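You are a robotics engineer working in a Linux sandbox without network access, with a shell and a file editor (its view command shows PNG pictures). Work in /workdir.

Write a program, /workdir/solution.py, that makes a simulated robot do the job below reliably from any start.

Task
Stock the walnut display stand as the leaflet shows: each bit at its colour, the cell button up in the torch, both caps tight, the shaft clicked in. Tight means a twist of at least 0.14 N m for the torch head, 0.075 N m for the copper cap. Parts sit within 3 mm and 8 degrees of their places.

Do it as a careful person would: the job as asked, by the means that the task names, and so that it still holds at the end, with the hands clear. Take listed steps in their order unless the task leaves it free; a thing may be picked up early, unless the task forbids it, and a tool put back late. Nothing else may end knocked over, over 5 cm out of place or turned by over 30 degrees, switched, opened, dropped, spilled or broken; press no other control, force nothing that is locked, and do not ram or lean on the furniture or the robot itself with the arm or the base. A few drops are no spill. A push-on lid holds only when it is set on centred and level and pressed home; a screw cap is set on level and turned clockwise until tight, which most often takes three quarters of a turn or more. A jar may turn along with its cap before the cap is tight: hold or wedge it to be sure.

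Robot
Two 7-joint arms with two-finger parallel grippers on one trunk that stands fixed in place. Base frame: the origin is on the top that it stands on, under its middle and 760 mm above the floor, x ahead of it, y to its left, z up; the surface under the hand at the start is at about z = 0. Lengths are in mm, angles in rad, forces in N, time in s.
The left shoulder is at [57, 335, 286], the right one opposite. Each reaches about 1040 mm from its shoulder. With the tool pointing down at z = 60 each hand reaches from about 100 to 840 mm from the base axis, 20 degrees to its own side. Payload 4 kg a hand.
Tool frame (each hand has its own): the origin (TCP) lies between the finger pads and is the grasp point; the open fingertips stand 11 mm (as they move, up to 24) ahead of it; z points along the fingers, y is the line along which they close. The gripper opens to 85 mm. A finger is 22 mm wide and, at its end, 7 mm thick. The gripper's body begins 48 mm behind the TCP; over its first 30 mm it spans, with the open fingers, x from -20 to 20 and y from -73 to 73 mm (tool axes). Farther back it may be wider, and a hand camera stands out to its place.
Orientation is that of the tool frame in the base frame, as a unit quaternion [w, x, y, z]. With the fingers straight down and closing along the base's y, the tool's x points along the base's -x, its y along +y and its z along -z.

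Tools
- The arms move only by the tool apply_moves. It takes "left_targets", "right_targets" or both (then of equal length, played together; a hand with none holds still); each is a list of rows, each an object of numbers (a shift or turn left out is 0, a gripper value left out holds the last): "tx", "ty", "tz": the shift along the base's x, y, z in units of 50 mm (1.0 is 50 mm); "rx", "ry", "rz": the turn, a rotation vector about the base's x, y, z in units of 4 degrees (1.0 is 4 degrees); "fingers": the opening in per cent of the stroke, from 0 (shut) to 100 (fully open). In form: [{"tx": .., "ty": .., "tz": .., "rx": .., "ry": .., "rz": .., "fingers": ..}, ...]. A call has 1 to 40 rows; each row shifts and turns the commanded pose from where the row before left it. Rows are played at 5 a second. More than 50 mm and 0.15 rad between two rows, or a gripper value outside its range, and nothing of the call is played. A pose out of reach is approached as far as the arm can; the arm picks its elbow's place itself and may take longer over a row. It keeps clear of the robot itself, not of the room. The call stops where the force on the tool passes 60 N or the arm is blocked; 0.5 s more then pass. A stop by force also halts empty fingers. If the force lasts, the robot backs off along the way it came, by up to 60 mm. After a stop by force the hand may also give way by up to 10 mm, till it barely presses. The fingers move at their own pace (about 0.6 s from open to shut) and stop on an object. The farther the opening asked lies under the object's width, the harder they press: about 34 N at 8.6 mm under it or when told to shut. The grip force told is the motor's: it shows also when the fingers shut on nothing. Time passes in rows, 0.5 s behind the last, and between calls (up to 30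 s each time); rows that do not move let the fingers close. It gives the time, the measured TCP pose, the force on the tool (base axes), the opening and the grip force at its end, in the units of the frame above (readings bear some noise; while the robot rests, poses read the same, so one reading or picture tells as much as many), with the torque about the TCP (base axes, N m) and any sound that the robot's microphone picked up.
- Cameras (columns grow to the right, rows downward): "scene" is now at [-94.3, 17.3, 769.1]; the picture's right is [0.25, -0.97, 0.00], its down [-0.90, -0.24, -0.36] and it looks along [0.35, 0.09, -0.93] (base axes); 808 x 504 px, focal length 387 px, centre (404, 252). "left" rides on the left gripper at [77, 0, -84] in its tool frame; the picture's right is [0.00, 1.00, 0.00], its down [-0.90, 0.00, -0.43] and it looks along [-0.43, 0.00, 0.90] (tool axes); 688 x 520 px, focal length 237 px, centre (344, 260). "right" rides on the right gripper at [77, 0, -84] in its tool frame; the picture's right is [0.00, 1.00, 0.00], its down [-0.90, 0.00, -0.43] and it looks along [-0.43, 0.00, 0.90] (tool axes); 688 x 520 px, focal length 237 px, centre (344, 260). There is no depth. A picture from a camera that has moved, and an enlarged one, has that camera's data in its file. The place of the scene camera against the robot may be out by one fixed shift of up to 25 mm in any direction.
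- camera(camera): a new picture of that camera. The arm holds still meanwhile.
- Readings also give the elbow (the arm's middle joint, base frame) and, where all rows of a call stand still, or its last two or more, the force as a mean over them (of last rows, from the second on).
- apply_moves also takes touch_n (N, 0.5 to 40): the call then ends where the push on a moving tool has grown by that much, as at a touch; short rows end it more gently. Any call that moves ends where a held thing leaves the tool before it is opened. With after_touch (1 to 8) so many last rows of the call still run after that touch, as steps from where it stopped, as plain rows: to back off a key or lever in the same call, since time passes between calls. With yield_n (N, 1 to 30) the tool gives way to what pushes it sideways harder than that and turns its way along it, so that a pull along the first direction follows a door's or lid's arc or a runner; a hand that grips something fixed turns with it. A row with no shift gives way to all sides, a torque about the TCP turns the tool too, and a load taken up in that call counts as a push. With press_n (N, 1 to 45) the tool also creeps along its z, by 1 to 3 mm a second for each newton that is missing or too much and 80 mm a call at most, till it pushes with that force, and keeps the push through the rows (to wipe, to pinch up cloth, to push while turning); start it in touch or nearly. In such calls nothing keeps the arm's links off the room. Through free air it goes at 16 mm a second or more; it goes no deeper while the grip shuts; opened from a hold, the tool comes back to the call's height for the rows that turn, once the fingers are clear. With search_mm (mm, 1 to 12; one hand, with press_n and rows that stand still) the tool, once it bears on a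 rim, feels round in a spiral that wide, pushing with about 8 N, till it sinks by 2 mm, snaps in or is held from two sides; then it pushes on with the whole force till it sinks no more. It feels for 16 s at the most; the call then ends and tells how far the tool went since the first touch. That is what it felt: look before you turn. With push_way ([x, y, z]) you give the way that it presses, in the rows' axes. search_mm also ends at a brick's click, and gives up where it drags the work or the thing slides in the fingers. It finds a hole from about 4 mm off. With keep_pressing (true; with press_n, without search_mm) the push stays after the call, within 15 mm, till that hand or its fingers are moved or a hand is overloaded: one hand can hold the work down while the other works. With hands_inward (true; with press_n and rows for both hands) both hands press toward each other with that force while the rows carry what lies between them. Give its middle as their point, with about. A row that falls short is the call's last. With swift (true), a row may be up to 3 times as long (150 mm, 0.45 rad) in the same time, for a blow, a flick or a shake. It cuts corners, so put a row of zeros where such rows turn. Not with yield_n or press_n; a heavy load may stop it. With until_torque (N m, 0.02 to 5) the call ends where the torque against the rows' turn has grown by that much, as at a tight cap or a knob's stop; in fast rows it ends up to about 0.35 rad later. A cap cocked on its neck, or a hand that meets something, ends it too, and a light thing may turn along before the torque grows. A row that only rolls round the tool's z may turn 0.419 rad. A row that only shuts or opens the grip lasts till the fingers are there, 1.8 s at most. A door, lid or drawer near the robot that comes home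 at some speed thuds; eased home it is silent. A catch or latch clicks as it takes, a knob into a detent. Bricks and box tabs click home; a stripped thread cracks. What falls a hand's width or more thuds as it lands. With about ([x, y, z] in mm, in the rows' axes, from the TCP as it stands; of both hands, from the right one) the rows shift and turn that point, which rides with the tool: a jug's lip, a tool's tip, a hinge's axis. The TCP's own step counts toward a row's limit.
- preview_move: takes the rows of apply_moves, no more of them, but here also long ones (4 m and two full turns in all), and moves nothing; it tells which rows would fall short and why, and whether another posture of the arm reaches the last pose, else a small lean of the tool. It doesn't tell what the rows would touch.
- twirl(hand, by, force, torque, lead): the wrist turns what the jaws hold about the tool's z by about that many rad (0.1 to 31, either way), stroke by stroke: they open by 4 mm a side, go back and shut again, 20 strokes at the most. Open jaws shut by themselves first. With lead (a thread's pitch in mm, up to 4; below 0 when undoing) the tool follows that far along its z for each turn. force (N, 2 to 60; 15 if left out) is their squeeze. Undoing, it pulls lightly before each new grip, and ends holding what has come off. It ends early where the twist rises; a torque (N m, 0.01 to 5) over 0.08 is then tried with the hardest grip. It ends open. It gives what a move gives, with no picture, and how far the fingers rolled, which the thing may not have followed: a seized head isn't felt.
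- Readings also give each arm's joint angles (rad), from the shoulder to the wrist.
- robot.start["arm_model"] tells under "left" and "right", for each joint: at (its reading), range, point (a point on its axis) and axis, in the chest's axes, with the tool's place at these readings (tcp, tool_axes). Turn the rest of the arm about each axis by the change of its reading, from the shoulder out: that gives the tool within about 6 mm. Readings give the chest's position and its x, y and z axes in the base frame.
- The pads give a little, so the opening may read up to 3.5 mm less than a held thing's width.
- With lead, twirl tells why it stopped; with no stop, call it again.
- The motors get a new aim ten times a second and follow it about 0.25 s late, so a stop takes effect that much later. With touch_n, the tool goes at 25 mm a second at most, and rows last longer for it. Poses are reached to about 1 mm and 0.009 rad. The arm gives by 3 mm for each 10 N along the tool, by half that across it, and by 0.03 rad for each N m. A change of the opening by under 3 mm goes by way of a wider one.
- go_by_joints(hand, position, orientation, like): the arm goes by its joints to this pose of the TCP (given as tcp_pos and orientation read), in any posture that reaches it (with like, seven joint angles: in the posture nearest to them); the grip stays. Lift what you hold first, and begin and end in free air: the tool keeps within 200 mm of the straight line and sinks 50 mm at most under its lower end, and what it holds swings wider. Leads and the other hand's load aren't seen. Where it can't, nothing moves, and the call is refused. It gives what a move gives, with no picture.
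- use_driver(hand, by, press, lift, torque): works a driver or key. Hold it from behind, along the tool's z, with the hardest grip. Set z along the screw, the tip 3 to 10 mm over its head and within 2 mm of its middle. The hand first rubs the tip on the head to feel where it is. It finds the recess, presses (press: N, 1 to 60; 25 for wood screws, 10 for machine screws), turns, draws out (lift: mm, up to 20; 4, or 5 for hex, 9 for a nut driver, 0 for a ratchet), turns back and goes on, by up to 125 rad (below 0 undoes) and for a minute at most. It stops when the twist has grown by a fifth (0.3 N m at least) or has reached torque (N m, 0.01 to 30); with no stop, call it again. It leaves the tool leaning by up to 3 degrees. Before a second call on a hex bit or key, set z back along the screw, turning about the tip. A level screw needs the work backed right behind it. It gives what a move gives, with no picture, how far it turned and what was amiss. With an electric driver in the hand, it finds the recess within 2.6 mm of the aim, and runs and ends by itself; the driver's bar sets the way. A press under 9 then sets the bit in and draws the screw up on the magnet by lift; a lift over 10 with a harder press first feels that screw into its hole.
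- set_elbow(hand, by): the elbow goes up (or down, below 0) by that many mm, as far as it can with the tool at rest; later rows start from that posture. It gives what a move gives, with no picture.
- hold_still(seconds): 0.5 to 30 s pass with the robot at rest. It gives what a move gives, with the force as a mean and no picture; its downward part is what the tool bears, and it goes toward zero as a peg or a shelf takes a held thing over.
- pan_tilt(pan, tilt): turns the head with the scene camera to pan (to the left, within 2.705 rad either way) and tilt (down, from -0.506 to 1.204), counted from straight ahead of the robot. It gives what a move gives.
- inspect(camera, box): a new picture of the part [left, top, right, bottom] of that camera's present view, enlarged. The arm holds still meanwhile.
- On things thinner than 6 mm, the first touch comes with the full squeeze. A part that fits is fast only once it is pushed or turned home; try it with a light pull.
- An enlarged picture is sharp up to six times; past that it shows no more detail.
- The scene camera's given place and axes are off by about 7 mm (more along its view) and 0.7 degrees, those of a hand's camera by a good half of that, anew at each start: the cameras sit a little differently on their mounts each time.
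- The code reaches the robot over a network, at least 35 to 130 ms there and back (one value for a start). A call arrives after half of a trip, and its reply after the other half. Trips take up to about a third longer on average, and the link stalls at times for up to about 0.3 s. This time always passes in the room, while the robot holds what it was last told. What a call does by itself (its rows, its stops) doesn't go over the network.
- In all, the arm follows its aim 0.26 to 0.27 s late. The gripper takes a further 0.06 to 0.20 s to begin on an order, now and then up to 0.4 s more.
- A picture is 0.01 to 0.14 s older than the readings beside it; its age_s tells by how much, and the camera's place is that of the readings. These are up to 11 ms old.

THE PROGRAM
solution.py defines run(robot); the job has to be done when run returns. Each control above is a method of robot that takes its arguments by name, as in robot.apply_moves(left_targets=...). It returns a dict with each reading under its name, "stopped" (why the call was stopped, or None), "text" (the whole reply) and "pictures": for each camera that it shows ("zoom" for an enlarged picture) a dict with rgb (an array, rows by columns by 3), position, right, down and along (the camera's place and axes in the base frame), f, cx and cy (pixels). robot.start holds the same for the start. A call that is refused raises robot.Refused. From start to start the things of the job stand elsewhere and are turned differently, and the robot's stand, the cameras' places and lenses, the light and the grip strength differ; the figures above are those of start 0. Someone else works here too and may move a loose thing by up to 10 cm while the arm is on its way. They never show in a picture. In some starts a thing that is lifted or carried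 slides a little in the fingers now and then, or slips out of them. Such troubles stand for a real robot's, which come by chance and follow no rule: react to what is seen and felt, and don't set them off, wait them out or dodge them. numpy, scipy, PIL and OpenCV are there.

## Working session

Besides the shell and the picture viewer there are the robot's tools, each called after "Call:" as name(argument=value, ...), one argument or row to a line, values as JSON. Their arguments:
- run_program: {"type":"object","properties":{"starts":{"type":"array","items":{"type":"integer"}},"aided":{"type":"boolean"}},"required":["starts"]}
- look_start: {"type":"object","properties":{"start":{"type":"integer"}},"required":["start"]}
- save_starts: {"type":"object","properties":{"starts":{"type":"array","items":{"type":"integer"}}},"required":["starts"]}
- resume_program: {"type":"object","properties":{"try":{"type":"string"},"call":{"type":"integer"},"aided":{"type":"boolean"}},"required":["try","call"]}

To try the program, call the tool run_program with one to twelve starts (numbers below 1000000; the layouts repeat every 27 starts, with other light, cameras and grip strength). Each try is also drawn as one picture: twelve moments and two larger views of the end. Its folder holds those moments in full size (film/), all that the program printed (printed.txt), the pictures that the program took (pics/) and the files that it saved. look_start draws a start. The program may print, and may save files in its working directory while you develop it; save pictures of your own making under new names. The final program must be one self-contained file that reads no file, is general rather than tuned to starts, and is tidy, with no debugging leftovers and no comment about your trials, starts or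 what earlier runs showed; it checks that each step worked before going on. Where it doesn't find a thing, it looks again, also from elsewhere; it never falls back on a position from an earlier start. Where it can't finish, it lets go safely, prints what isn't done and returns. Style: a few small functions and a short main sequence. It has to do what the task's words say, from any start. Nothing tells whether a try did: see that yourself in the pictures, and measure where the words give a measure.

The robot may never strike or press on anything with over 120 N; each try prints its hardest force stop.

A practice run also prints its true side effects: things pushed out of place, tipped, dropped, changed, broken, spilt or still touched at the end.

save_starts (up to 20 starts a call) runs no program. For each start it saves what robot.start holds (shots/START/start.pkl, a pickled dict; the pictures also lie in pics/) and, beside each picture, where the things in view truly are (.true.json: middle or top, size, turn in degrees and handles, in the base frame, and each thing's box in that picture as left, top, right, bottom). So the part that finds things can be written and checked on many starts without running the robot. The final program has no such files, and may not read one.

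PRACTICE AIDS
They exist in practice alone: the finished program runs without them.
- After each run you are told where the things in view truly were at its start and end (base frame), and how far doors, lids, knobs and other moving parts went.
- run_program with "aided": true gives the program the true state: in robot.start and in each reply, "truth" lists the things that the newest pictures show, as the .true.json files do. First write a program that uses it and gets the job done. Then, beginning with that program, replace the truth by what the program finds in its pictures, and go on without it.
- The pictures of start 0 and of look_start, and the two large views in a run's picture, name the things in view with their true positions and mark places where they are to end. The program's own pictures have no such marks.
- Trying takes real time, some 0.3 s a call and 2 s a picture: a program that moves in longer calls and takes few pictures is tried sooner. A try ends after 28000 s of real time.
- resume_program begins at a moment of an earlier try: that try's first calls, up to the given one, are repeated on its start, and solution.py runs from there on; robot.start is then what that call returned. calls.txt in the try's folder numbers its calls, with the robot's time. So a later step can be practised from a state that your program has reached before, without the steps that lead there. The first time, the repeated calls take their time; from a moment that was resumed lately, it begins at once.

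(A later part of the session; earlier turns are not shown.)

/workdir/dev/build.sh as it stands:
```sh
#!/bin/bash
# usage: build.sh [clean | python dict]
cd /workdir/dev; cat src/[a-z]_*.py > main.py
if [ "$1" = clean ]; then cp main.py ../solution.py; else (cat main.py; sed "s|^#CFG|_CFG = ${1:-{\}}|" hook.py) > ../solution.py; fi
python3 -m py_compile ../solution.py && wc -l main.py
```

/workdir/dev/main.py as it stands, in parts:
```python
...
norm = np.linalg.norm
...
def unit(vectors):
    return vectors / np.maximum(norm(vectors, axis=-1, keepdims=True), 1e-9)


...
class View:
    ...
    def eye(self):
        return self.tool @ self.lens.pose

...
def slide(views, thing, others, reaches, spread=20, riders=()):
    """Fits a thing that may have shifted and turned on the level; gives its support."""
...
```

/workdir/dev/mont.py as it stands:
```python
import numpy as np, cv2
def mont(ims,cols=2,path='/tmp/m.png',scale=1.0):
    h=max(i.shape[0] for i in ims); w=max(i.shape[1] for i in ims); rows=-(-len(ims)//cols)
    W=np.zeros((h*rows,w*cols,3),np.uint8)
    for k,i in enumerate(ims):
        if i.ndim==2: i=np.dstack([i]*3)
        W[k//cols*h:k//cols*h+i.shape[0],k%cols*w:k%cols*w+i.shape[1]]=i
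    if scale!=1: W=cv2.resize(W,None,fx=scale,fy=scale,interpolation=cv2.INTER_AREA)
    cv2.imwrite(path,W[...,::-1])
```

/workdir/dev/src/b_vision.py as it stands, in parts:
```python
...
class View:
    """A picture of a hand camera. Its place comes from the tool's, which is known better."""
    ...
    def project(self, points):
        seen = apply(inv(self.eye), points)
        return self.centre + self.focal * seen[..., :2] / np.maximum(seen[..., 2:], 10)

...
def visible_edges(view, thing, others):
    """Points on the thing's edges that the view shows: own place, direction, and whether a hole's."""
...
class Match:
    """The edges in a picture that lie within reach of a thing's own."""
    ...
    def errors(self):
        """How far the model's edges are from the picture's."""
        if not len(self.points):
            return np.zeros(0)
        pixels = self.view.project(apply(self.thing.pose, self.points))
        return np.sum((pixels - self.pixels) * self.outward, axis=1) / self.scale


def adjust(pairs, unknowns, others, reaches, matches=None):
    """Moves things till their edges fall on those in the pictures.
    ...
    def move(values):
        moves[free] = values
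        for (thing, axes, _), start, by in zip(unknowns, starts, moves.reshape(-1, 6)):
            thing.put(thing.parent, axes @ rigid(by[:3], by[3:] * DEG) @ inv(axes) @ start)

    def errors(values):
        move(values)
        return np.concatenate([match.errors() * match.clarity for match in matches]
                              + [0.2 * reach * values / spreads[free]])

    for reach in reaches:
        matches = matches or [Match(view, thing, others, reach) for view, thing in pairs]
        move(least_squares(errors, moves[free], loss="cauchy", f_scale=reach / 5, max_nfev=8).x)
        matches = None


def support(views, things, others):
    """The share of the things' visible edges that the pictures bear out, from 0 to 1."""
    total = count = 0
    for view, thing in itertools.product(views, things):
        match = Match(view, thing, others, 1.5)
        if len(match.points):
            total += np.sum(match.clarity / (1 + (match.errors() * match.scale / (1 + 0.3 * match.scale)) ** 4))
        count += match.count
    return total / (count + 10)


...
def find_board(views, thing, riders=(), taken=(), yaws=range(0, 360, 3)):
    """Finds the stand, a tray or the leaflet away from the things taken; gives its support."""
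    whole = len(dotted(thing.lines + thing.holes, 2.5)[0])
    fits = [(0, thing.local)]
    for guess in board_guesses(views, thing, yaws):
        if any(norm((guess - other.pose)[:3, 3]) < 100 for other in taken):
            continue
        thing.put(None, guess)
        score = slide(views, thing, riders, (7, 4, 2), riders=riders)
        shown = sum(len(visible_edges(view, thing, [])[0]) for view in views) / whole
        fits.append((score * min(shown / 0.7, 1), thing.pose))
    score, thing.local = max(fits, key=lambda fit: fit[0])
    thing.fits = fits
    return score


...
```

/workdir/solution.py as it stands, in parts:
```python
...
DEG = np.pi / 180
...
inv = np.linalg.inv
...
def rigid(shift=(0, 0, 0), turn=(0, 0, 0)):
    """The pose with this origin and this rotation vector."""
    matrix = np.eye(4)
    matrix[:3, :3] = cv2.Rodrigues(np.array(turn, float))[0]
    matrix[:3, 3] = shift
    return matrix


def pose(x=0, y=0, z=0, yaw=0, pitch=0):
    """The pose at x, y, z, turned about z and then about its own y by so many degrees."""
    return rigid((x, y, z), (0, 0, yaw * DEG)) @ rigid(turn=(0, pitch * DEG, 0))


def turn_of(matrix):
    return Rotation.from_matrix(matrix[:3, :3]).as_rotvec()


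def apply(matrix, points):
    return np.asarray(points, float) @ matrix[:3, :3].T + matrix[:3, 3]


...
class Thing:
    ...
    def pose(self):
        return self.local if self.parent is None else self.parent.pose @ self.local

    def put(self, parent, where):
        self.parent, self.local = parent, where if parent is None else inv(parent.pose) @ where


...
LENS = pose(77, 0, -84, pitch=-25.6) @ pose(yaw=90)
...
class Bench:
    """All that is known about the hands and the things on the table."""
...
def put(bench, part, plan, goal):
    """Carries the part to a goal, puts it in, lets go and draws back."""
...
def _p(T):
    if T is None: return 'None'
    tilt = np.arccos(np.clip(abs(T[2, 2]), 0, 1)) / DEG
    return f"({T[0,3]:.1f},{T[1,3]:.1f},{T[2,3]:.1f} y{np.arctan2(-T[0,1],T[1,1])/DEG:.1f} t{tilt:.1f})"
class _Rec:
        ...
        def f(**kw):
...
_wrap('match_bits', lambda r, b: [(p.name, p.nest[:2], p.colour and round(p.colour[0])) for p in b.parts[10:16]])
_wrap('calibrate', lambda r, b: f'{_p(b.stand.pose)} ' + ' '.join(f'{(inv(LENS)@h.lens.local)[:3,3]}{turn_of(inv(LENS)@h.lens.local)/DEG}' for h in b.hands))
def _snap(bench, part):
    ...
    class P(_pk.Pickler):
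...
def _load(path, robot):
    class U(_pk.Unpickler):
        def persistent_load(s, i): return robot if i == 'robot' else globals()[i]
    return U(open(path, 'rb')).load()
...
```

```bash
cd /workdir && cat > dev/rec.py <<'E'
# offline access to a run's record
import pickle,sys,time
exec(open('/workdir/solution.py').read())
from mont import mont
print=_print
class R: pass
def load(run):
    out=[]; f=open(f'/workdir/runs/{run}/rec.pkl','rb')
    while True:
        try: out.append(pickle.load(f))
        except EOFError: break
    return [o for o in out if not isinstance(o[2],str)]
def bench_of(rec):
    r=R(); r.start=rec[0][2]; return Bench(r)
def view_of(rec,n,b):
    name,kw,rep=rec[n]; side=kw['camera']; hand=next(h for h in b.hands if h.side==side)
    k=n-1
    while k>0 and not (rec[k][0] not in('inspect','preview_move') and (rec[k][1].get('hand')==side or side+'_targets' in rec[k][1])): k-=1
    hand.reply=rec[k][2]; pic=dict(rep['pictures']['zoom']); pic['rgb']=cv2.imdecode(pic['rgb'],1)
    v=View(pic,hand.pose,hand.lens,hand.opening); v.raw=pic['rgb']; return v
def pics(rec): return [n for n,r in enumerate(rec) if r[0]=='inspect']
def snap(run,n):
    r=R(); return _load(f'/workdir/runs/{run}/snap/{n}.pkl',r)[0]
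def draw(v,things,others=(),k=1):
    im=cv2.resize(v.raw,None,fx=k,fy=k,interpolation=cv2.INTER_CUBIC)
    for t in things:
        p,_,h=visible_edges(v,t,list(others))
        for (x,y),hh in zip(v.project(apply(t.pose,p)),h): cv2.circle(im,(int(((x+.5)*k-.5)*16),int(((y+.5)*k-.5)*16)),10,(0,255,255) if hh else (255,0,255),-1,cv2.LINE_AA,4)
    return im
E
python3 - <<'E'
import re
p='/workdir/dev/src/b_vision.py'; s=open(p).read()
old=s[s.index("    def errors(values):\n        move(values)"):s.index("def support(")]
new='''    def errors(values):
        move(values)
        off = np.concatenate([match.errors() * match.clarity for match in matches]) / (0.2 * reach)
        return np.r_[np.sign(off) * np.sqrt(np.log1p(off ** 2)), values / spreads[free]]

    for reach in reaches:
        matches = matches or [Match(view, thing, others, reach) for view, thing in pairs]
        move(least_squares(errors, moves[free], max_nfev=8).x)
        matches = None


'''
s=s.replace(old,new).replace("    thing.fits = fits\n","")
open(p,'w').write(s)
E
dev/build.sh; cd dev; cat > t5.py <<'E'
exec(open('rec.py').read())
rec=load(sys.argv[1]); b=bench_of(rec); P=pics(rec); V=[view_of(rec,n,b) for n in P[:8]]
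stand=b.stand; fits=[(find_board([v],stand),stand.local) for v in V[:2]]; _,known=max(fits,key=lambda f:f[0])
heading=np.arctan2(known[1,0],known[0,0])/DEG; M=[]
for v in V[2:]:
    find_board([v],stand,yaws=heading+np.arange(-6,7,3)); M.append(Match(v,stand,[],3))
for v in V[:2]:
    find_board([v],stand,yaws=heading+np.arange(-6,7,3)); M.append(Match(v,stand,[],3))
stand.put(None,known)
def show(): print(_p(stand.pose),' '.join(f'{(inv(LENS)@h.lens.local)[:3,3]}{turn_of(inv(LENS)@h.lens.local)/DEG}' for h in b.hands),[round(support([v],[stand],[]),2) for v in V])
unknowns=[(stand,rigid(stand.pose[:3,3]),(20,20,0,0,0,5))]+[(h.lens,LENS,(3,3,3,.5,.5,.5)) for h in b.hands]
adjust([(v,stand) for v in V],unknowns,[],(15,),M); show()
adjust([(v,stand) for v in V],unknowns,[],(3,2,1.5,1)); show()
mont([draw(v,[stand]) for v in V[:4]])
E
python3 t5.py 011_start0
```

```text
1291 main.py
(248.2,17.0,0.0 y-92.9 t0.0) [-0.57 -0.55  1.57][-0.16 -0.5   0.02] [-3.9   3.43  0.63][ 0.04 -0.31 -0.21] [np.float64(0.57), np.float64(0.65), np.float64(0.52), np.float64(0.68), np.float64(0.69), np.float64(0.53), np.float64(0.69), np.float64(0.69)]
(248.2,16.8,0.0 y-92.7 t0.0) [-0.7  -1.    1.44][-0.27 -0.45 -0.09] [-3.85  3.96  0.69][ 0.17 -0.22 -0.36] [np.float64(0.59), np.float64(0.63), np.float64(0.55), np.float64(0.68), np.float64(0.69), np.float64(0.47), np.float64(0.7), np.float64(0.74)]
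```

View /tmp/m.png

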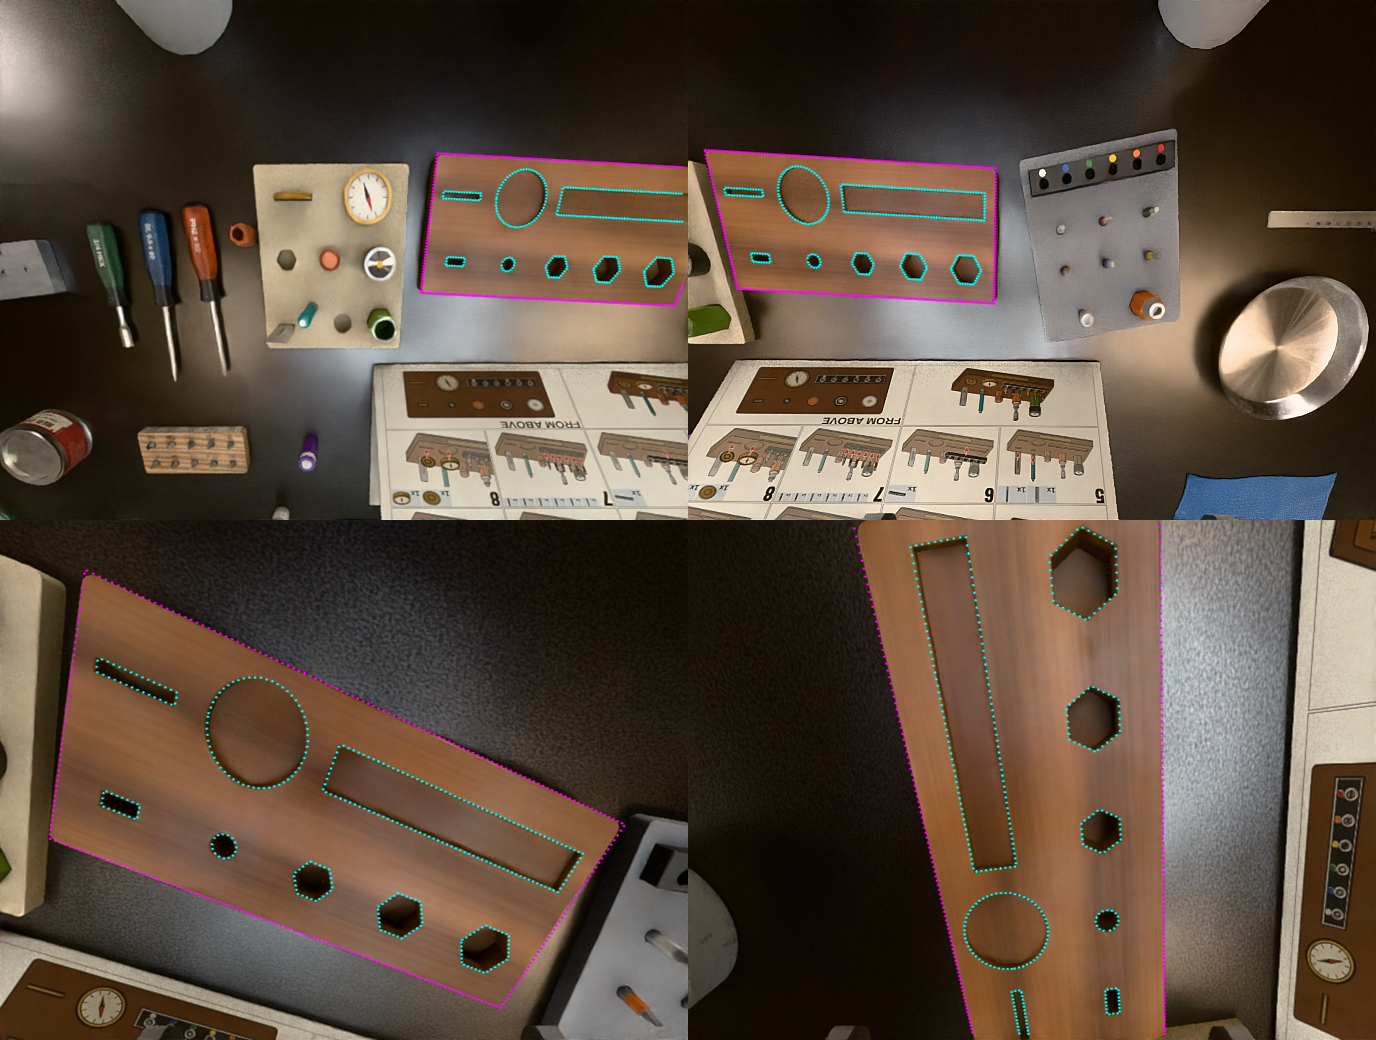

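```bash
cd /workdir/dev; cat > /tmp/a.py <<'E'
exec(open('rec.py').read())
rec=load('011_start0'); b=bench_of(rec); P=pics(rec)
print(rec[P[0]][2].keys(), rec[P[0]][2]['text'][:600]); print(rec[P[0]][2]['pictures']['zoom'].keys())
for n in P[:26]:
    v=view_of(rec,n,b); p=rec[n][2]['pictures']['zoom']; E=np.eye(4); E[:3,:3]=np.c_[p['right'],p['down'],p['along']]; E[:3,3]=p['position']
    print(n,rec[n][1]['camera'],rec[n-1][0],(E-v.eye)[:3,3],turn_of(E@inv(v.eye))/DEG, p.get('age_s'))
E
python3 /tmp/a.py
```

```text
Traceback (most recent call last):
  File "/tmp/a.py", line 1, in <module>
    exec(open('rec.py').read())
    ~~~~^^^^^^^^^^^^^^^^^^^^^^^
  File "<string>", line 4, in <module>
ModuleNotFoundError: No module named 'mont'
```

```bash
cd /workdir/dev; export PYTHONPATH=/workdir/dev; python3 /tmp/a.py
```

```text
Traceback (most recent call last):
  File "/tmp/a.py", line 1, in <module>
    exec(open('rec.py').read())
    ~~~~^^^^^^^^^^^^^^^^^^^^^^^
  File "<string>", line 3, in <module>
  File "<string>", line 10, in <module>
ModuleNotFoundError: No module named 'cv2'
```

```bash
cd /workdir/dev; echo "PP=$PYTHONPATH"; cp /tmp/a.py a.py; python3 a.py
```

```text
dict_keys(['stopped', 'text', '1.73 times; it has an f, cx and cy of its own', 'pictures']) 1.73 times; it has an f, cx and cy of its own
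dict_keys(['position', 'right', 'down', 'along', 'f', 'cx', 'cy', 'age_s', 'rgb'])
5 right go_by_joints [-0.57  0.09  0.75] [-0.1   0.09 -0.19] 0.029
6 left inspect [0.8  0.19 1.1 ] [-0.07  0.04 -0.13] 0.035
10 right apply_moves [-1.32 -0.02  0.9 ] [ 0.08 -0.01 -0.15] 0.042
13 right apply_moves [-1.45 -0.23  0.84] [ 0.02 -0.14 -0.05] 0.03
16 right apply_moves [-0.91  0.02  0.89] [-0.12 -0.14 -0.  ] 0.053
20 left apply_moves [ 0.58 -0.66  0.9 ] [-0.11 -0.09 -0.15] 0.033
25 left apply_moves [0.31 0.18 1.12] [-0.18 -0.06 -0.27] 0.04
28 left apply_moves [ 0.7  -0.25  1.44] [ 0.03 -0.17 -0.06] 0.028
33 right apply_moves [-0.73  0.26  0.55] [ 0.03 -0.01 -0.21] 0.042
34 left inspect [0.66 0.13 0.79] [-0.04 -0.08  0.02] 0.034
35 right inspect [-0.73  0.16  0.45] [ 0.06 -0.03 -0.29] 0.025
36 right inspect [-0.73  0.16  0.45] [ 0.06 -0.03 -0.29] 0.049
43 right apply_moves [-1.09 -0.5   0.72] [ 0.03 -0.07 -0.14] 0.031
46 right apply_moves [-0.77  0.17  0.75] [-0.31  0.13 -0.24] 0.049
47 left inspect [0.69 0.15 0.74] [-0.14 -0.08 -0.01] 0.042
56 right apply_moves [-0.99 -0.67  0.97] [-0.1  -0.02 -0.22] 0.031
66 right apply_moves [-0.74 -0.44  0.75] [ 0.06 -0.04 -0.17] 0.029
69 right apply_moves [-0.77 -0.03  0.71] [-0.12  0.09 -0.3 ] 0.029
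70 left inspect [0.96 0.07 0.99] [-0.11  0.04 -0.02] 0.042
76 right apply_moves [-1.31 -0.82  0.06] [ 0.   -0.13 -0.07] 0.023
79 right apply_moves [-0.93 -0.53  0.66] [-0.16  0.02 -0.18] 0.03
80 left inspect [1.17 0.38 0.95] [-0.18  0.09 -0.05] 0.036
85 right apply_moves [-0.93 -0.65  1.17] [ 0.08 -0.12 -0.11] 0.041
88 right apply_moves [-0.81  0.51  0.44] [-0.19  0.06 -0.15] 0.035
89 left inspect [1.07 0.05 1.05] [-0.03  0.04  0.01] 0.034
94 right apply_moves [-0.86 -0.45  0.75] [ 0.05 -0.16 -0.16] 0.042
```

```bash
cd /workdir/dev; cat > a.py <<'E'
exec(open('rec.py').read())
rec=load('011_start0'); b=bench_of(rec); P=pics(rec)
print(rec[P[0]][2]['pictures']['zoom']['position'],rec[P[0]][2]['pictures']['zoom']['right'],rec[4][2]['left_orientation'])
V=[view_of(rec,n,b) for n in P]; Es=[]
for n,v in zip(P,V):
    p=rec[n][2]['pictures']['zoom']; E=np.eye(4); E[:3,:3]=np.c_[p['right'],p['down'],p['along']]; E[:3,3]=p['position']; u,_,w=np.linalg.svd(E[:3,:3]); E[:3,:3]=u@w; Es.append(E)
sides=[rec[n][1]['camera'] for n in P]
D=np.array([[*(E-v.eye)[:3,3],*turn_of(E@inv(v.eye))] for E,v in zip(Es,V)])
A=[v.tool for v in V]; B=[]
for s,E in zip(sides,Es):
    m=D[np.array(sides)==s].mean(0); F=E.copy(); F[:3,3]-=m[:3]; F[:3,:3]=rigid(turn=-m[3:])[:3,:3]@F[:3,:3]; B.append(F@inv(LENS))
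for s in('left','right'): print(s,D[np.array(sides)==s].mean(0)*[1,1,1,57,57,57],D[np.array(sides)==s].std(0)*[1,1,1,57,57,57])
stand=b.stand
keep=[i for i,v in enumerate(V) if i<8 or v.tool[2,3]>380]; print(len(keep))
for name,T in(('A',A),('B',B)):
    for v,t in zip(V,T): v.tool=t
    stand.local=pose(248.2,16.8,0,-92.7); b.hands[0].lens.local=LENS@rigid((-.7,-1,1.44),np.array([-.27,-.45,-.09])*DEG); b.hands[1].lens.local=LENS@rigid((-3.85,3.96,.69),np.array([.17,-.22,-.36])*DEG)
    unknowns=[(stand,rigid(stand.pose[:3,3]),(20,20,0,0,0,5))]+[(h.lens,LENS,(3,3,3,.5,.5,.5)) for h in b.hands]
    adjust([(V[i],stand) for i in keep],unknowns,[],(2,1.5,1)); k=stand.pose; out=[]
    for i in keep:
        slide([V[i]],stand,[],(2,1,1),4); out.append([*(stand.pose-k)[:2,3],turn_of(stand.pose@inv(k))[2]/DEG]); stand.local=k
    out=np.array(out); print(name,_p(k),out[8:].std(0),out[2:8].std(0)); print(out[:12].T)
E
python3 a.py
```

```text
[ 262.3 -190.8  475.1] [0. 1. 0.] [0.0, -0.001, 1.0, -0.001]
left [ 0.88  0.05  1.03 -0.08  0.01 -0.1 ] [0.35 0.34 0.29 0.1  0.09 0.08]
right [-0.73 -0.26  0.75 -0.03  0.03 -0.16] [0.27 0.32 0.25 0.1  0.12 0.08]
59
A (248.2,16.8,0.0 y-92.6 t0.0) [0.58 0.69 0.07] [0.1  0.61 0.11]
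[[-0.    0.26  0.08  0.24  0.04 -0.03  0.02 -0.06 -0.48 -0.91  0.    0.  ]
 [ 0.26 -0.23 -0.48  0.07  0.03  1.46  0.48 -0.03 -1.09 -0.5   0.    0.  ]
 [ 0.03  0.04  0.01 -0.18 -0.14  0.04  0.12 -0.07 -0.01 -0.06  0.    0.  ]]
B (248.3,16.9,0.0 y-92.8 t0.0) [0.13 0.14 0.03] [0.04 0.18 0.02]
[[-0.16  0.05  0.01 -0.08  0.06 -0.01 -0.03  0.02 -0.02  0.14  0.    0.  ]
 [ 0.15  0.14  0.06 -0.27 -0.09  0.07  0.34  0.06 -0.03  0.13  0.    0.  ]
 [ 0.   -0.01  0.03 -0.03  0.01  0.   -0.02 -0.03 -0.02  0.04 -0.   -0.  ]]
```

```bash
cd /workdir/dev; cat > a.py <<'E'
exec(open('rec.py').read())
rec=load('011_start0'); b=bench_of(rec); P=pics(rec)
V={n:view_of(rec,n,b) for n in P}; Es={}
for n in P:
    p=rec[n][2]['pictures']['zoom']; E=np.eye(4); E[:3,:3]=np.c_[p['right'],p['down'],p['along']]; E[:3,3]=p['position']; u,_,w=np.linalg.svd(E[:3,:3]); E[:3,:3]=u@w; Es[n]=E
for side in('right','left'):
    N=[n for n in P if rec[n][1]['camera']==side]
    m=np.mean([[*(Es[n]-V[n].eye)[:3,3],*turn_of(Es[n]@inv(V[n].eye))] for n in N],0)
    cmd=None; c=0
    for n,(name,kw,rep) in enumerate(rec):
        if n in N:
            F=Es[n].copy(); F[:3,3]-=m[:3]; F[:3,:3]=rigid(turn=-m[3:])[:3,:3]@F[:3,:3]; T=F@inv(LENS)
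            if cmd is None: cmd=T; print(n,'sync')
            elif moved and c<22: c+=1; print(n,side,np.round(T[:3,3]),'true-cmd',(T-cmd)[:3,3],turn_of(T@inv(cmd))/DEG,' read-true',(V[n].tool-T)[:3,3],turn_of(V[n].tool@inv(T))/DEG)
            moved=False
        elif name=='go_by_joints' and kw['hand']==side: cmd=None
        elif name=='apply_moves' and side+'_targets' in kw:
            moved=True
            if rep['stopped']: cmd=None
            if cmd is not None:
                for r in kw[side+'_targets']:
                    cmd=cmd.copy(); cmd[:3,:3]=rigid(turn=np.array([r.get(k,0) for k in('rx','ry','rz')])*4*DEG)[:3,:3]@cmd[:3,:3]; cmd[:3,3]+=np.array([r.get(k,0) for k in('tx','ty','tz')])*50
E
python3 a.py
```

```text
5 sync
10 right [272.  35. 176.] true-cmd [-1.49  0.16  1.04] [-0.14 -0.1  -0.1 ]  read-true [ 0.53 -0.41 -0.26] [-0.11  0.04 -0.  ]
13 right [241.  -7. 175.] true-cmd [ 0.7  -1.67  0.37] [-0.03  0.22 -0.15]  read-true [ 0.33 -0.08  0.02] [-0.05  0.17 -0.11]
16 right [218.  40. 175.] true-cmd [-0.38 -1.15  0.78] [-0.1   0.   -0.11]  read-true [0.04 0.03 0.11] [ 0.08  0.17 -0.16]
33 sync
43 right [ 317. -151.  132.] true-cmd [-0.76 -0.78  0.39] [ 0.19 -0.31  0.23]  read-true [0.19 0.15 0.05] [-0.06  0.1  -0.02]
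46 right [ 338. -190.  392.] true-cmd [-3.04 -0.93  2.  ] [ 0.35  0.37 -0.03]  read-true [0.19 0.08 0.14] [ 0.28 -0.1   0.08]
56 right [ 320. -147.  130.] true-cmd [-0.9  -0.92  0.35] [-0.28  0.15  0.04]  read-true [ 0.13  0.56 -0.2 ] [0.07 0.05 0.06]
66 sync
69 right [ 340. -191.  387.] true-cmd [-0.33 -0.32 -1.73] [-0.1  -0.28  0.1 ]  read-true [0.12 0.09 0.11] [ 0.09 -0.05  0.14]
76 right [ 316. -150.  135.] true-cmd [-1.59 -0.85  1.22] [-0.13  0.34 -0.06]  read-true [0.24 0.47 0.67] [-0.04  0.16 -0.09]
79 right [ 340. -189.  387.] true-cmd [-1.64  0.13 -1.59] [-0.2  -0.13 -0.17]  read-true [0.19 0.48 0.08] [0.13 0.01 0.02]
85 right [ 318. -149.  134.] true-cmd [-1.72 -0.04  0.94] [-0.3   0.08 -0.25]  read-true [-0.09  0.2  -0.34] [-0.11  0.15 -0.05]
88 right [ 342. -188.  390.] true-cmd [0.46 1.91 0.24] [-0.16  0.05 -0.07]  read-true [ 0.13 -0.55  0.35] [ 0.16 -0.03 -0.01]
94 right [ 316. -150.  131.] true-cmd [-1.59  0.2   0.07] [-0.11  0.11 -0.1 ]  read-true [-0.14  0.07  0.02] [-0.08  0.2   0.  ]
98 right [281. 291. 126.] true-cmd [ 0.23  0.5  -2.54] [-0.39 -0.01 -0.31]  read-true [-0.42  0.09 -0.01] [-0.06  0.14 -0.03]
101 right [ 340. -191.  392.] true-cmd [ 0.02 -0.58 -0.59] [-0.2  -0.2  -0.06]  read-true [-0.21 -0.23  0.24] [ 0.22 -0.03  0.06]
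110 right [ 339. -189.  392.] true-cmd [-1.24  0.2   1.35] [-0.36 -0.11 -0.07]  read-true [ 0.25 -0.12 -0.1 ] [-0.08 -0.    0.07]
119 right [ 340. -189.  392.] true-cmd [-0.23  2.56  1.46] [-0.37 -0.07 -0.14]  read-true [-0.35 -0.27 -0.41] [-0.1   0.05  0.02]
131 right [ 340. -189.  391.] true-cmd [-0.15  2.55  0.83] [-0.42 -0.13 -0.1 ]  read-true [ 0.26  0.34 -0.18] [-0.06  0.1   0.1 ]
140 right [ 341. -189.  391.] true-cmd [ 1.28  0.65 -1.1 ] [-0.32 -0.18  0.12]  read-true [0.13 0.14 0.25] [-0.03  0.03  0.04]
156 right [ 338. -187.  390.] true-cmd [-0.3   3.75 -0.44] [-0.57 -0.27 -0.13]  read-true [ 0.11  0.14 -0.11] [-0.02  0.12  0.06]
163 right [ 286. -304.  129.] true-cmd [0.13 2.48 1.8 ] [-0.22 -0.08 -0.06]  read-true [-0.23  0.14 -0.46] [-0.01  0.19 -0.  ]
167 right [ 287. -295.  126.] true-cmd [0.49 3.04 0.59] [-0.24 -0.29  0.02]  read-true [-0.49 -0.72  0.53] [ 0.14  0.04 -0.03]
172 right [ 340. -189.  388.] true-cmd [-0.27  3.23 -0.32] [-0.18 -0.16  0.17]  read-true [-0.04  0.29  0.36] [-0.04 -0.13  0.05]
252 sync
6 sync
20 left [274.  13. 176.] true-cmd [ 1.05 -1.69  1.07] [ 0.25 -0.07 -0.23]  read-true [ 0.18  0.81 -0.  ] [0.02 0.1  0.05]
25 sync
28 left [219.   9. 174.] true-cmd [ 0.54 -1.06  0.27] [ 0.05 -0.08 -0.02]  read-true [-0.12  0.19 -0.12] [-0.12  0.19 -0.04]
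34 left [339. 189. 390.] true-cmd [-0.39 -1.79  1.04] [ 0.16  0.04 -0.07]  read-true [ 0.09 -0.3   0.11] [-0.04  0.09 -0.13]
47 sync
70 left [341. 191. 389.] true-cmd [-0.3   3.55 -0.  ] [-0.13  0.09  0.1 ]  read-true [-0.04 -0.08  0.07] [ 0.03 -0.03 -0.08]
80 left [341. 189. 390.] true-cmd [ 1.33  1.82 -1.01] [-0.   -0.12  0.04]  read-true [-0.17 -0.25  0.18] [ 0.1  -0.08 -0.05]
89 left [340. 189. 391.] true-cmd [ 0.2   2.08 -0.15] [-0.08 -0.16  0.09]  read-true [-0.14 -0.21  0.02] [-0.05 -0.03 -0.11]
102 left [339. 188. 390.] true-cmd [ 1.32  2.87 -1.02] [-0.24 -0.12  0.09]  read-true [-0.27  0.    0.59] [ 0.1  -0.01  0.  ]
107 left [281. 292. 130.] true-cmd [ 0.58  3.56 -0.33] [-0.19 -0.09  0.27]  read-true [-0.15 -0.26 -0.47] [-0.06 -0.09  0.06]
111 left [338. 190. 388.] true-cmd [-0.95  2.88 -2.  ] [-0.21 -0.26  0.  ]  read-true [-0.3  -0.61  0.36] [-0.04 -0.22 -0.02]
116 left [285. 290. 132.] true-cmd [ 0.32  1.84 -0.13] [-0.17 -0.11  0.07]  read-true [-0.38  0.1  -0.07] [-0.04  0.04 -0.01]
120 left [343. 190. 389.] true-cmd [ 1.48  2.39 -2.4 ] [-0.11 -0.07  0.04]  read-true [-0.32 -0.42 -0.13] [-0.03 -0.18 -0.05]
128 sync
132 left [340. 190. 389.] true-cmd [-0.58  0.01 -2.34] [ 0.11  0.11 -0.15]  read-true [-0.55 -0.03 -0.03] [-0.07 -0.07  0.02]
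137 left [283. 292. 131.] true-cmd [-0.15  1.39  0.01] [-0.2  -0.11  0.01]  read-true [-0.09  0.45 -0.25] [-0.04  0.11 -0.  ]
141 left [339. 188. 391.] true-cmd [-1.25 -1.31 -0.05] [ 0.12 -0.18 -0.19]  read-true [ 0.22  0.19 -0.32] [ 0.15 -0.12  0.06]
146 left [282. 291. 132.] true-cmd [-1.75 -0.23  0.58] [-0.04 -0.19  0.06]  read-true [-0.44  0.06 -0.01] [-0.06  0.07  0.1 ]
153 sync
157 left [340. 191. 390.] true-cmd [0.35 0.42 0.13] [-0.17  0.27  0.06]  read-true [0.05 0.9  0.07] [-0.32 -0.07  0.19]
173 sync
183 left [339. 188. 390.] true-cmd [ 1.21 -0.86  0.2 ] [-0.19 -0.   -0.35]  read-true [0.23 0.05 0.08] [ 0.03  0.04 -0.02]
202 left [339. 190. 391.] true-cmd [ 0.63 -0.67  1.6 ] [ 0.12 -0.15 -0.09]  read-true [ 0.21 -0.24 -0.03] [ 0.06 -0.04 -0.05]
220 sync
230 left [338. 190. 389.] true-cmd [-0.42  1.59 -0.34] [-0.12 -0.12 -0.23]  read-true [-0.2   0.05 -0.06] [ 0.02  0.03 -0.14]
240 left [340. 190. 391.] true-cmd [-0.85  1.31  0.22] [-0.1  -0.12 -0.12]  read-true [ 0.83  0.12 -0.72] [ 0.01  0.03 -0.02]
253 left [339. 190. 389.] true-cmd [-1.61  1.22 -1.17] [-0.3  -0.35 -0.27]  read-true [0.39 0.12 0.27] [ 0.09 -0.08  0.01]
265 sync
```

```bash
cd /workdir/dev; cat > a.py <<'E'
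exec(open('rec.py').read())
import glob
def P_(rep,side):
    w,*xyz=rep[side+'_orientation']; return rigid(rep[side+'_tcp_pos'],Rotation.from_quat([*xyz,w]).as_rotvec())
rec=load('011_start0'); out=[]
for side in('right','left'):
    cmd=None; seg=[]
    def flush():
        if len(seg)>2:
            m=np.mean([s[2] for s in seg],0)
            for s in seg: out.append((s[0],s[1],*(s[2]-m)*np.sqrt(len(seg)/(len(seg)-1)),s[3],*s[4]))
        seg.clear()
    for n,(name,kw,rep) in enumerate(rec):
        if name=='go_by_joints' and kw['hand']==side: flush(); cmd=np.array(kw['position']); 
        elif name=='apply_moves' and side+'_targets' in kw:
            rows=np.array([[r.get(k,0)*50 for k in('tx','ty','tz')] for r in kw[side+'_targets']])
            if rep['stopped'] or cmd is None: flush(); cmd=np.array(rep[side+'_tcp_pos']); continue
            cmd=cmd+rows.sum(0); seg.append((norm(rows[-1]),norm(rows,axis=1).sum(),rep[side+'_tcp_pos']-cmd,n,unit(rows[-1])))
    flush()
out=np.array(out)
for lo,hi in((0,5),(5,16),(16,30),(30,40),(40,51)):
    k=(out[:,0]>=lo)&(out[:,0]<hi); print(lo,hi,k.sum(),out[k,2:5].std(0),np.mean(np.sum(out[k,2:5]*out[k,6:9],1)))
print(out[out[:,0]<25])
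E
python3 a.py; python3 - <<'E'
import pickle
L=pickle.load(open('/workdir/runs/006_start0/log.pkl','rb')); print(type(L),len(L)); print(type(L[0]), L[0].keys() if hasattr(L[0],'keys') else [type(x) for x in L[0]])
E
```

```text
0 5 10 [0.78 1.18 1.  ] 0.23877764355517456
5 16 12 [0.41 1.01 0.66] -0.007947188832442243
16 30 51 [1.05 1.18 1.06] 0.35156804680376524
30 40 8 [1.74 1.48 1.17] -0.32816455126135297
40 51 30 [1.29 1.3  1.27] -0.18509881257006544
[[  3.46  51.96   1.94  -1.26   0.49  12.    -0.64  -0.77   0.  ]
 [  3.65  51.12   0.4   -0.56   1.05  15.    -0.42   0.91  -0.01]
 [ 17.54 333.29   1.05   0.03  -0.51  32.     0.16   0.99   0.07]
 [ 23.   262.27   0.48  -0.05  -0.17  42.     0.     0.    -1.  ]
 [ 23.42 264.91   0.25   0.24  -0.5   55.     0.     0.    -1.  ]
 [ 12.33  24.66   0.3    0.09  -0.55  57.    -0.01  -0.02  -1.  ]
 [  0.     0.    -0.12   0.12   0.18  59.     0.     0.     0.  ]
 [ 10.23  30.7    0.24   0.37  -0.43  60.     0.     0.     1.  ]
 [  0.97  41.03   0.01  -1.82  -0.09  65.     0.     0.    -1.  ]
 [ 23.35 260.04  -1.28  -2.26   1.73  75.     0.     0.    -1.  ]
 [ 23.42 259.12  -1.75  -1.71   0.42  84.     0.     0.    -1.  ]
 [ 23.35 262.53  -1.68  -1.6   -0.08  93.     0.     0.    -1.  ]
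 [  2.58 445.15  -0.11  -1.28  -2.76  97.     0.     0.    -1.  ]
 [ 17.8  338.15   0.09  -2.29  -1.44 105.    -0.15  -0.97  -0.18]
 [ 17.85 339.12  -0.92  -1.78   1.09 109.     0.15   0.97   0.18]
 [ 17.9  340.16  -0.42  -0.37  -0.43 114.    -0.14  -0.97  -0.18]
 [ 17.79 337.95  -0.52   0.44   0.89 118.     0.15   0.97   0.18]
 [ 17.85 339.12  -0.11  -1.58  -1.24 123.    -0.15  -0.97  -0.18]
 [ 17.85 339.12   0.19   1.05   0.48 130.     0.15   0.97   0.18]
 [ 17.85 339.12   0.5   -2.59  -1.95 135.    -0.15  -0.97  -0.18]
 [ 17.97 341.39   1.51  -1.08  -1.04 139.     0.14   0.97   0.18]
 [ 17.94 340.88   1.2   -1.38  -1.95 144.    -0.15  -0.97  -0.18]
 [ 17.85 339.12  -0.11   2.06  -0.73 155.     0.15   0.97   0.18]
 [  7.75  22.02   0.08   0.48   0.96 166.     0.     0.    -1.  ]
 [ 15.    45.01  -0.36   1.1    0.63 190.     0.03  -0.01  -1.  ]
 [  4.6   27.6   -0.76   1.3    0.12 191.     0.     0.    -1.  ]
 [  0.     0.    -0.76   1.3    0.22 192.     0.     0.     0.  ]
 [  0.     0.    -0.76   1.3    0.22 193.     0.     0.     0.  ]
 [ 14.52  72.59   0.55   1.81   0.85 194.     0.     0.     1.  ]
 [  9.34  22.09   0.27   1.19   0.22 197.     0.     0.    -1.  ]
 [ 11.53 285.69   0.1   -0.08   0.67 225.     0.     0.    -1.  ]
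 [ 11.72 289.7    1.08   2.15  -0.12 235.     0.     0.    -1.  ]
 [ 11.72 288.63   0.15  -1.43  -1.22 245.     0.     0.    -1.  ]
 [ 11.3  286.59   0.4   -0.09   0.18 260.     0.     0.    -1.  ]
 [ 11.72 288.62  -0.52   0.96  -0.74 270.     0.     0.    -1.  ]
 [ 17.84 339.03  -1.14   0.38   1.18   7.    -0.15   0.97  -0.18]
 [  4.37  65.61   0.33   1.39  -0.89  24.    -0.51   0.61  -0.61]
 [  3.51  49.15   0.52   0.4   -0.78  27.    -0.42  -0.91   0.  ]
 [ 11.76 305.69  -0.31  -1.01   0.38  29.     0.4    0.59   0.7 ]
 [ 18.33 348.19  -3.02  -0.93   2.78  41.    -0.14   0.95  -0.29]
 [ 17.82 338.53  -0.95  -2.68   0.61  45.     0.15  -0.97   0.17]
 [ 17.93 340.71  -1.98   0.21   1.13  54.    -0.15   0.97  -0.17]
 [ 17.99 341.9   -1.36   1.04   0.51  68.     0.15  -0.97   0.17]
 [ 17.85 339.12  -0.64   0.21  -0.84  74.    -0.15   0.97  -0.18]
 [ 17.86 339.27   0.19  -0.93  -0.42  78.     0.14  -0.97   0.18]
 [ 17.85 339.12   0.39   1.04   0.09  83.    -0.15   0.97  -0.18]
 [ 17.85 339.12  -0.95  -0.62   0.3   87.     0.15  -0.97   0.18]
 [ 17.85 339.12   1.73   2.17  -0.53  92.    -0.15   0.97  -0.18]
 [ 17.93 340.58   0.08   0.42  -0.01 100.     0.14  -0.97   0.18]
 [ 17.85 339.12  -0.81   0.05  -0.49 161.    -0.15   0.97  -0.18]
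 [ 17.59 334.19  -1.48   0.11  -0.66 171.     0.15  -0.99   0.06]
 [ 17.93 340.59   1.26   2.08  -0.77 177.    -0.14   0.97  -0.18]
 [ 17.92 340.53   0.05  -0.11  -0.66 181.     0.14  -0.97   0.18]
 [ 17.94 340.92   0.05  -0.88   0.11 187.    -0.14   0.97  -0.18]
 [ 17.85 339.12  -0.6   -0.22   0.77 200.     0.15  -0.97   0.18]
 [ 18.34 348.54   1.3   -0.34   0.31 210.    -0.14   0.95  -0.29]
 [ 17.85 339.12   0.34  -1.3    0.41 218.     0.15  -0.97   0.18]
 [ 17.85 339.12   2.25   0.29   1.05 224.    -0.15   0.97  -0.18]
 [ 17.89 339.94  -0.19   0.4   -0.22 228.     0.14  -0.97   0.18]
 [ 17.81 338.48  -0.19  -0.34  -0.65 234.    -0.14   0.97  -0.17]
 [ 17.85 339.12   0.45   0.19  -0.33 238.     0.15  -0.97   0.18]
 [ 17.85 339.12  -0.82   1.57  -0.65 244.    -0.15   0.97  -0.18]
 [ 17.85 339.12  -0.82   0.08  -0.75 251.     0.15  -0.97   0.18]
 [ 18.38 349.23  -0.45   0.98   0.41 259.    -0.14   0.95  -0.29]
 [ 17.85 339.12  -0.82  -1.1   -1.67 263.     0.15  -0.97   0.18]
 [ 17.85 339.12   1.27   0.12   1.27 269.    -0.15   0.97  -0.18]]
<class 'list'> 5
<class 'dict'> dict_keys(['position', 'right', 'down', 'along', 'f', 'cx', 'cy', 'age_s', 'rgb', 'side', 'tcp', 'quat', 'tag', 'joints', 'opening'])
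```

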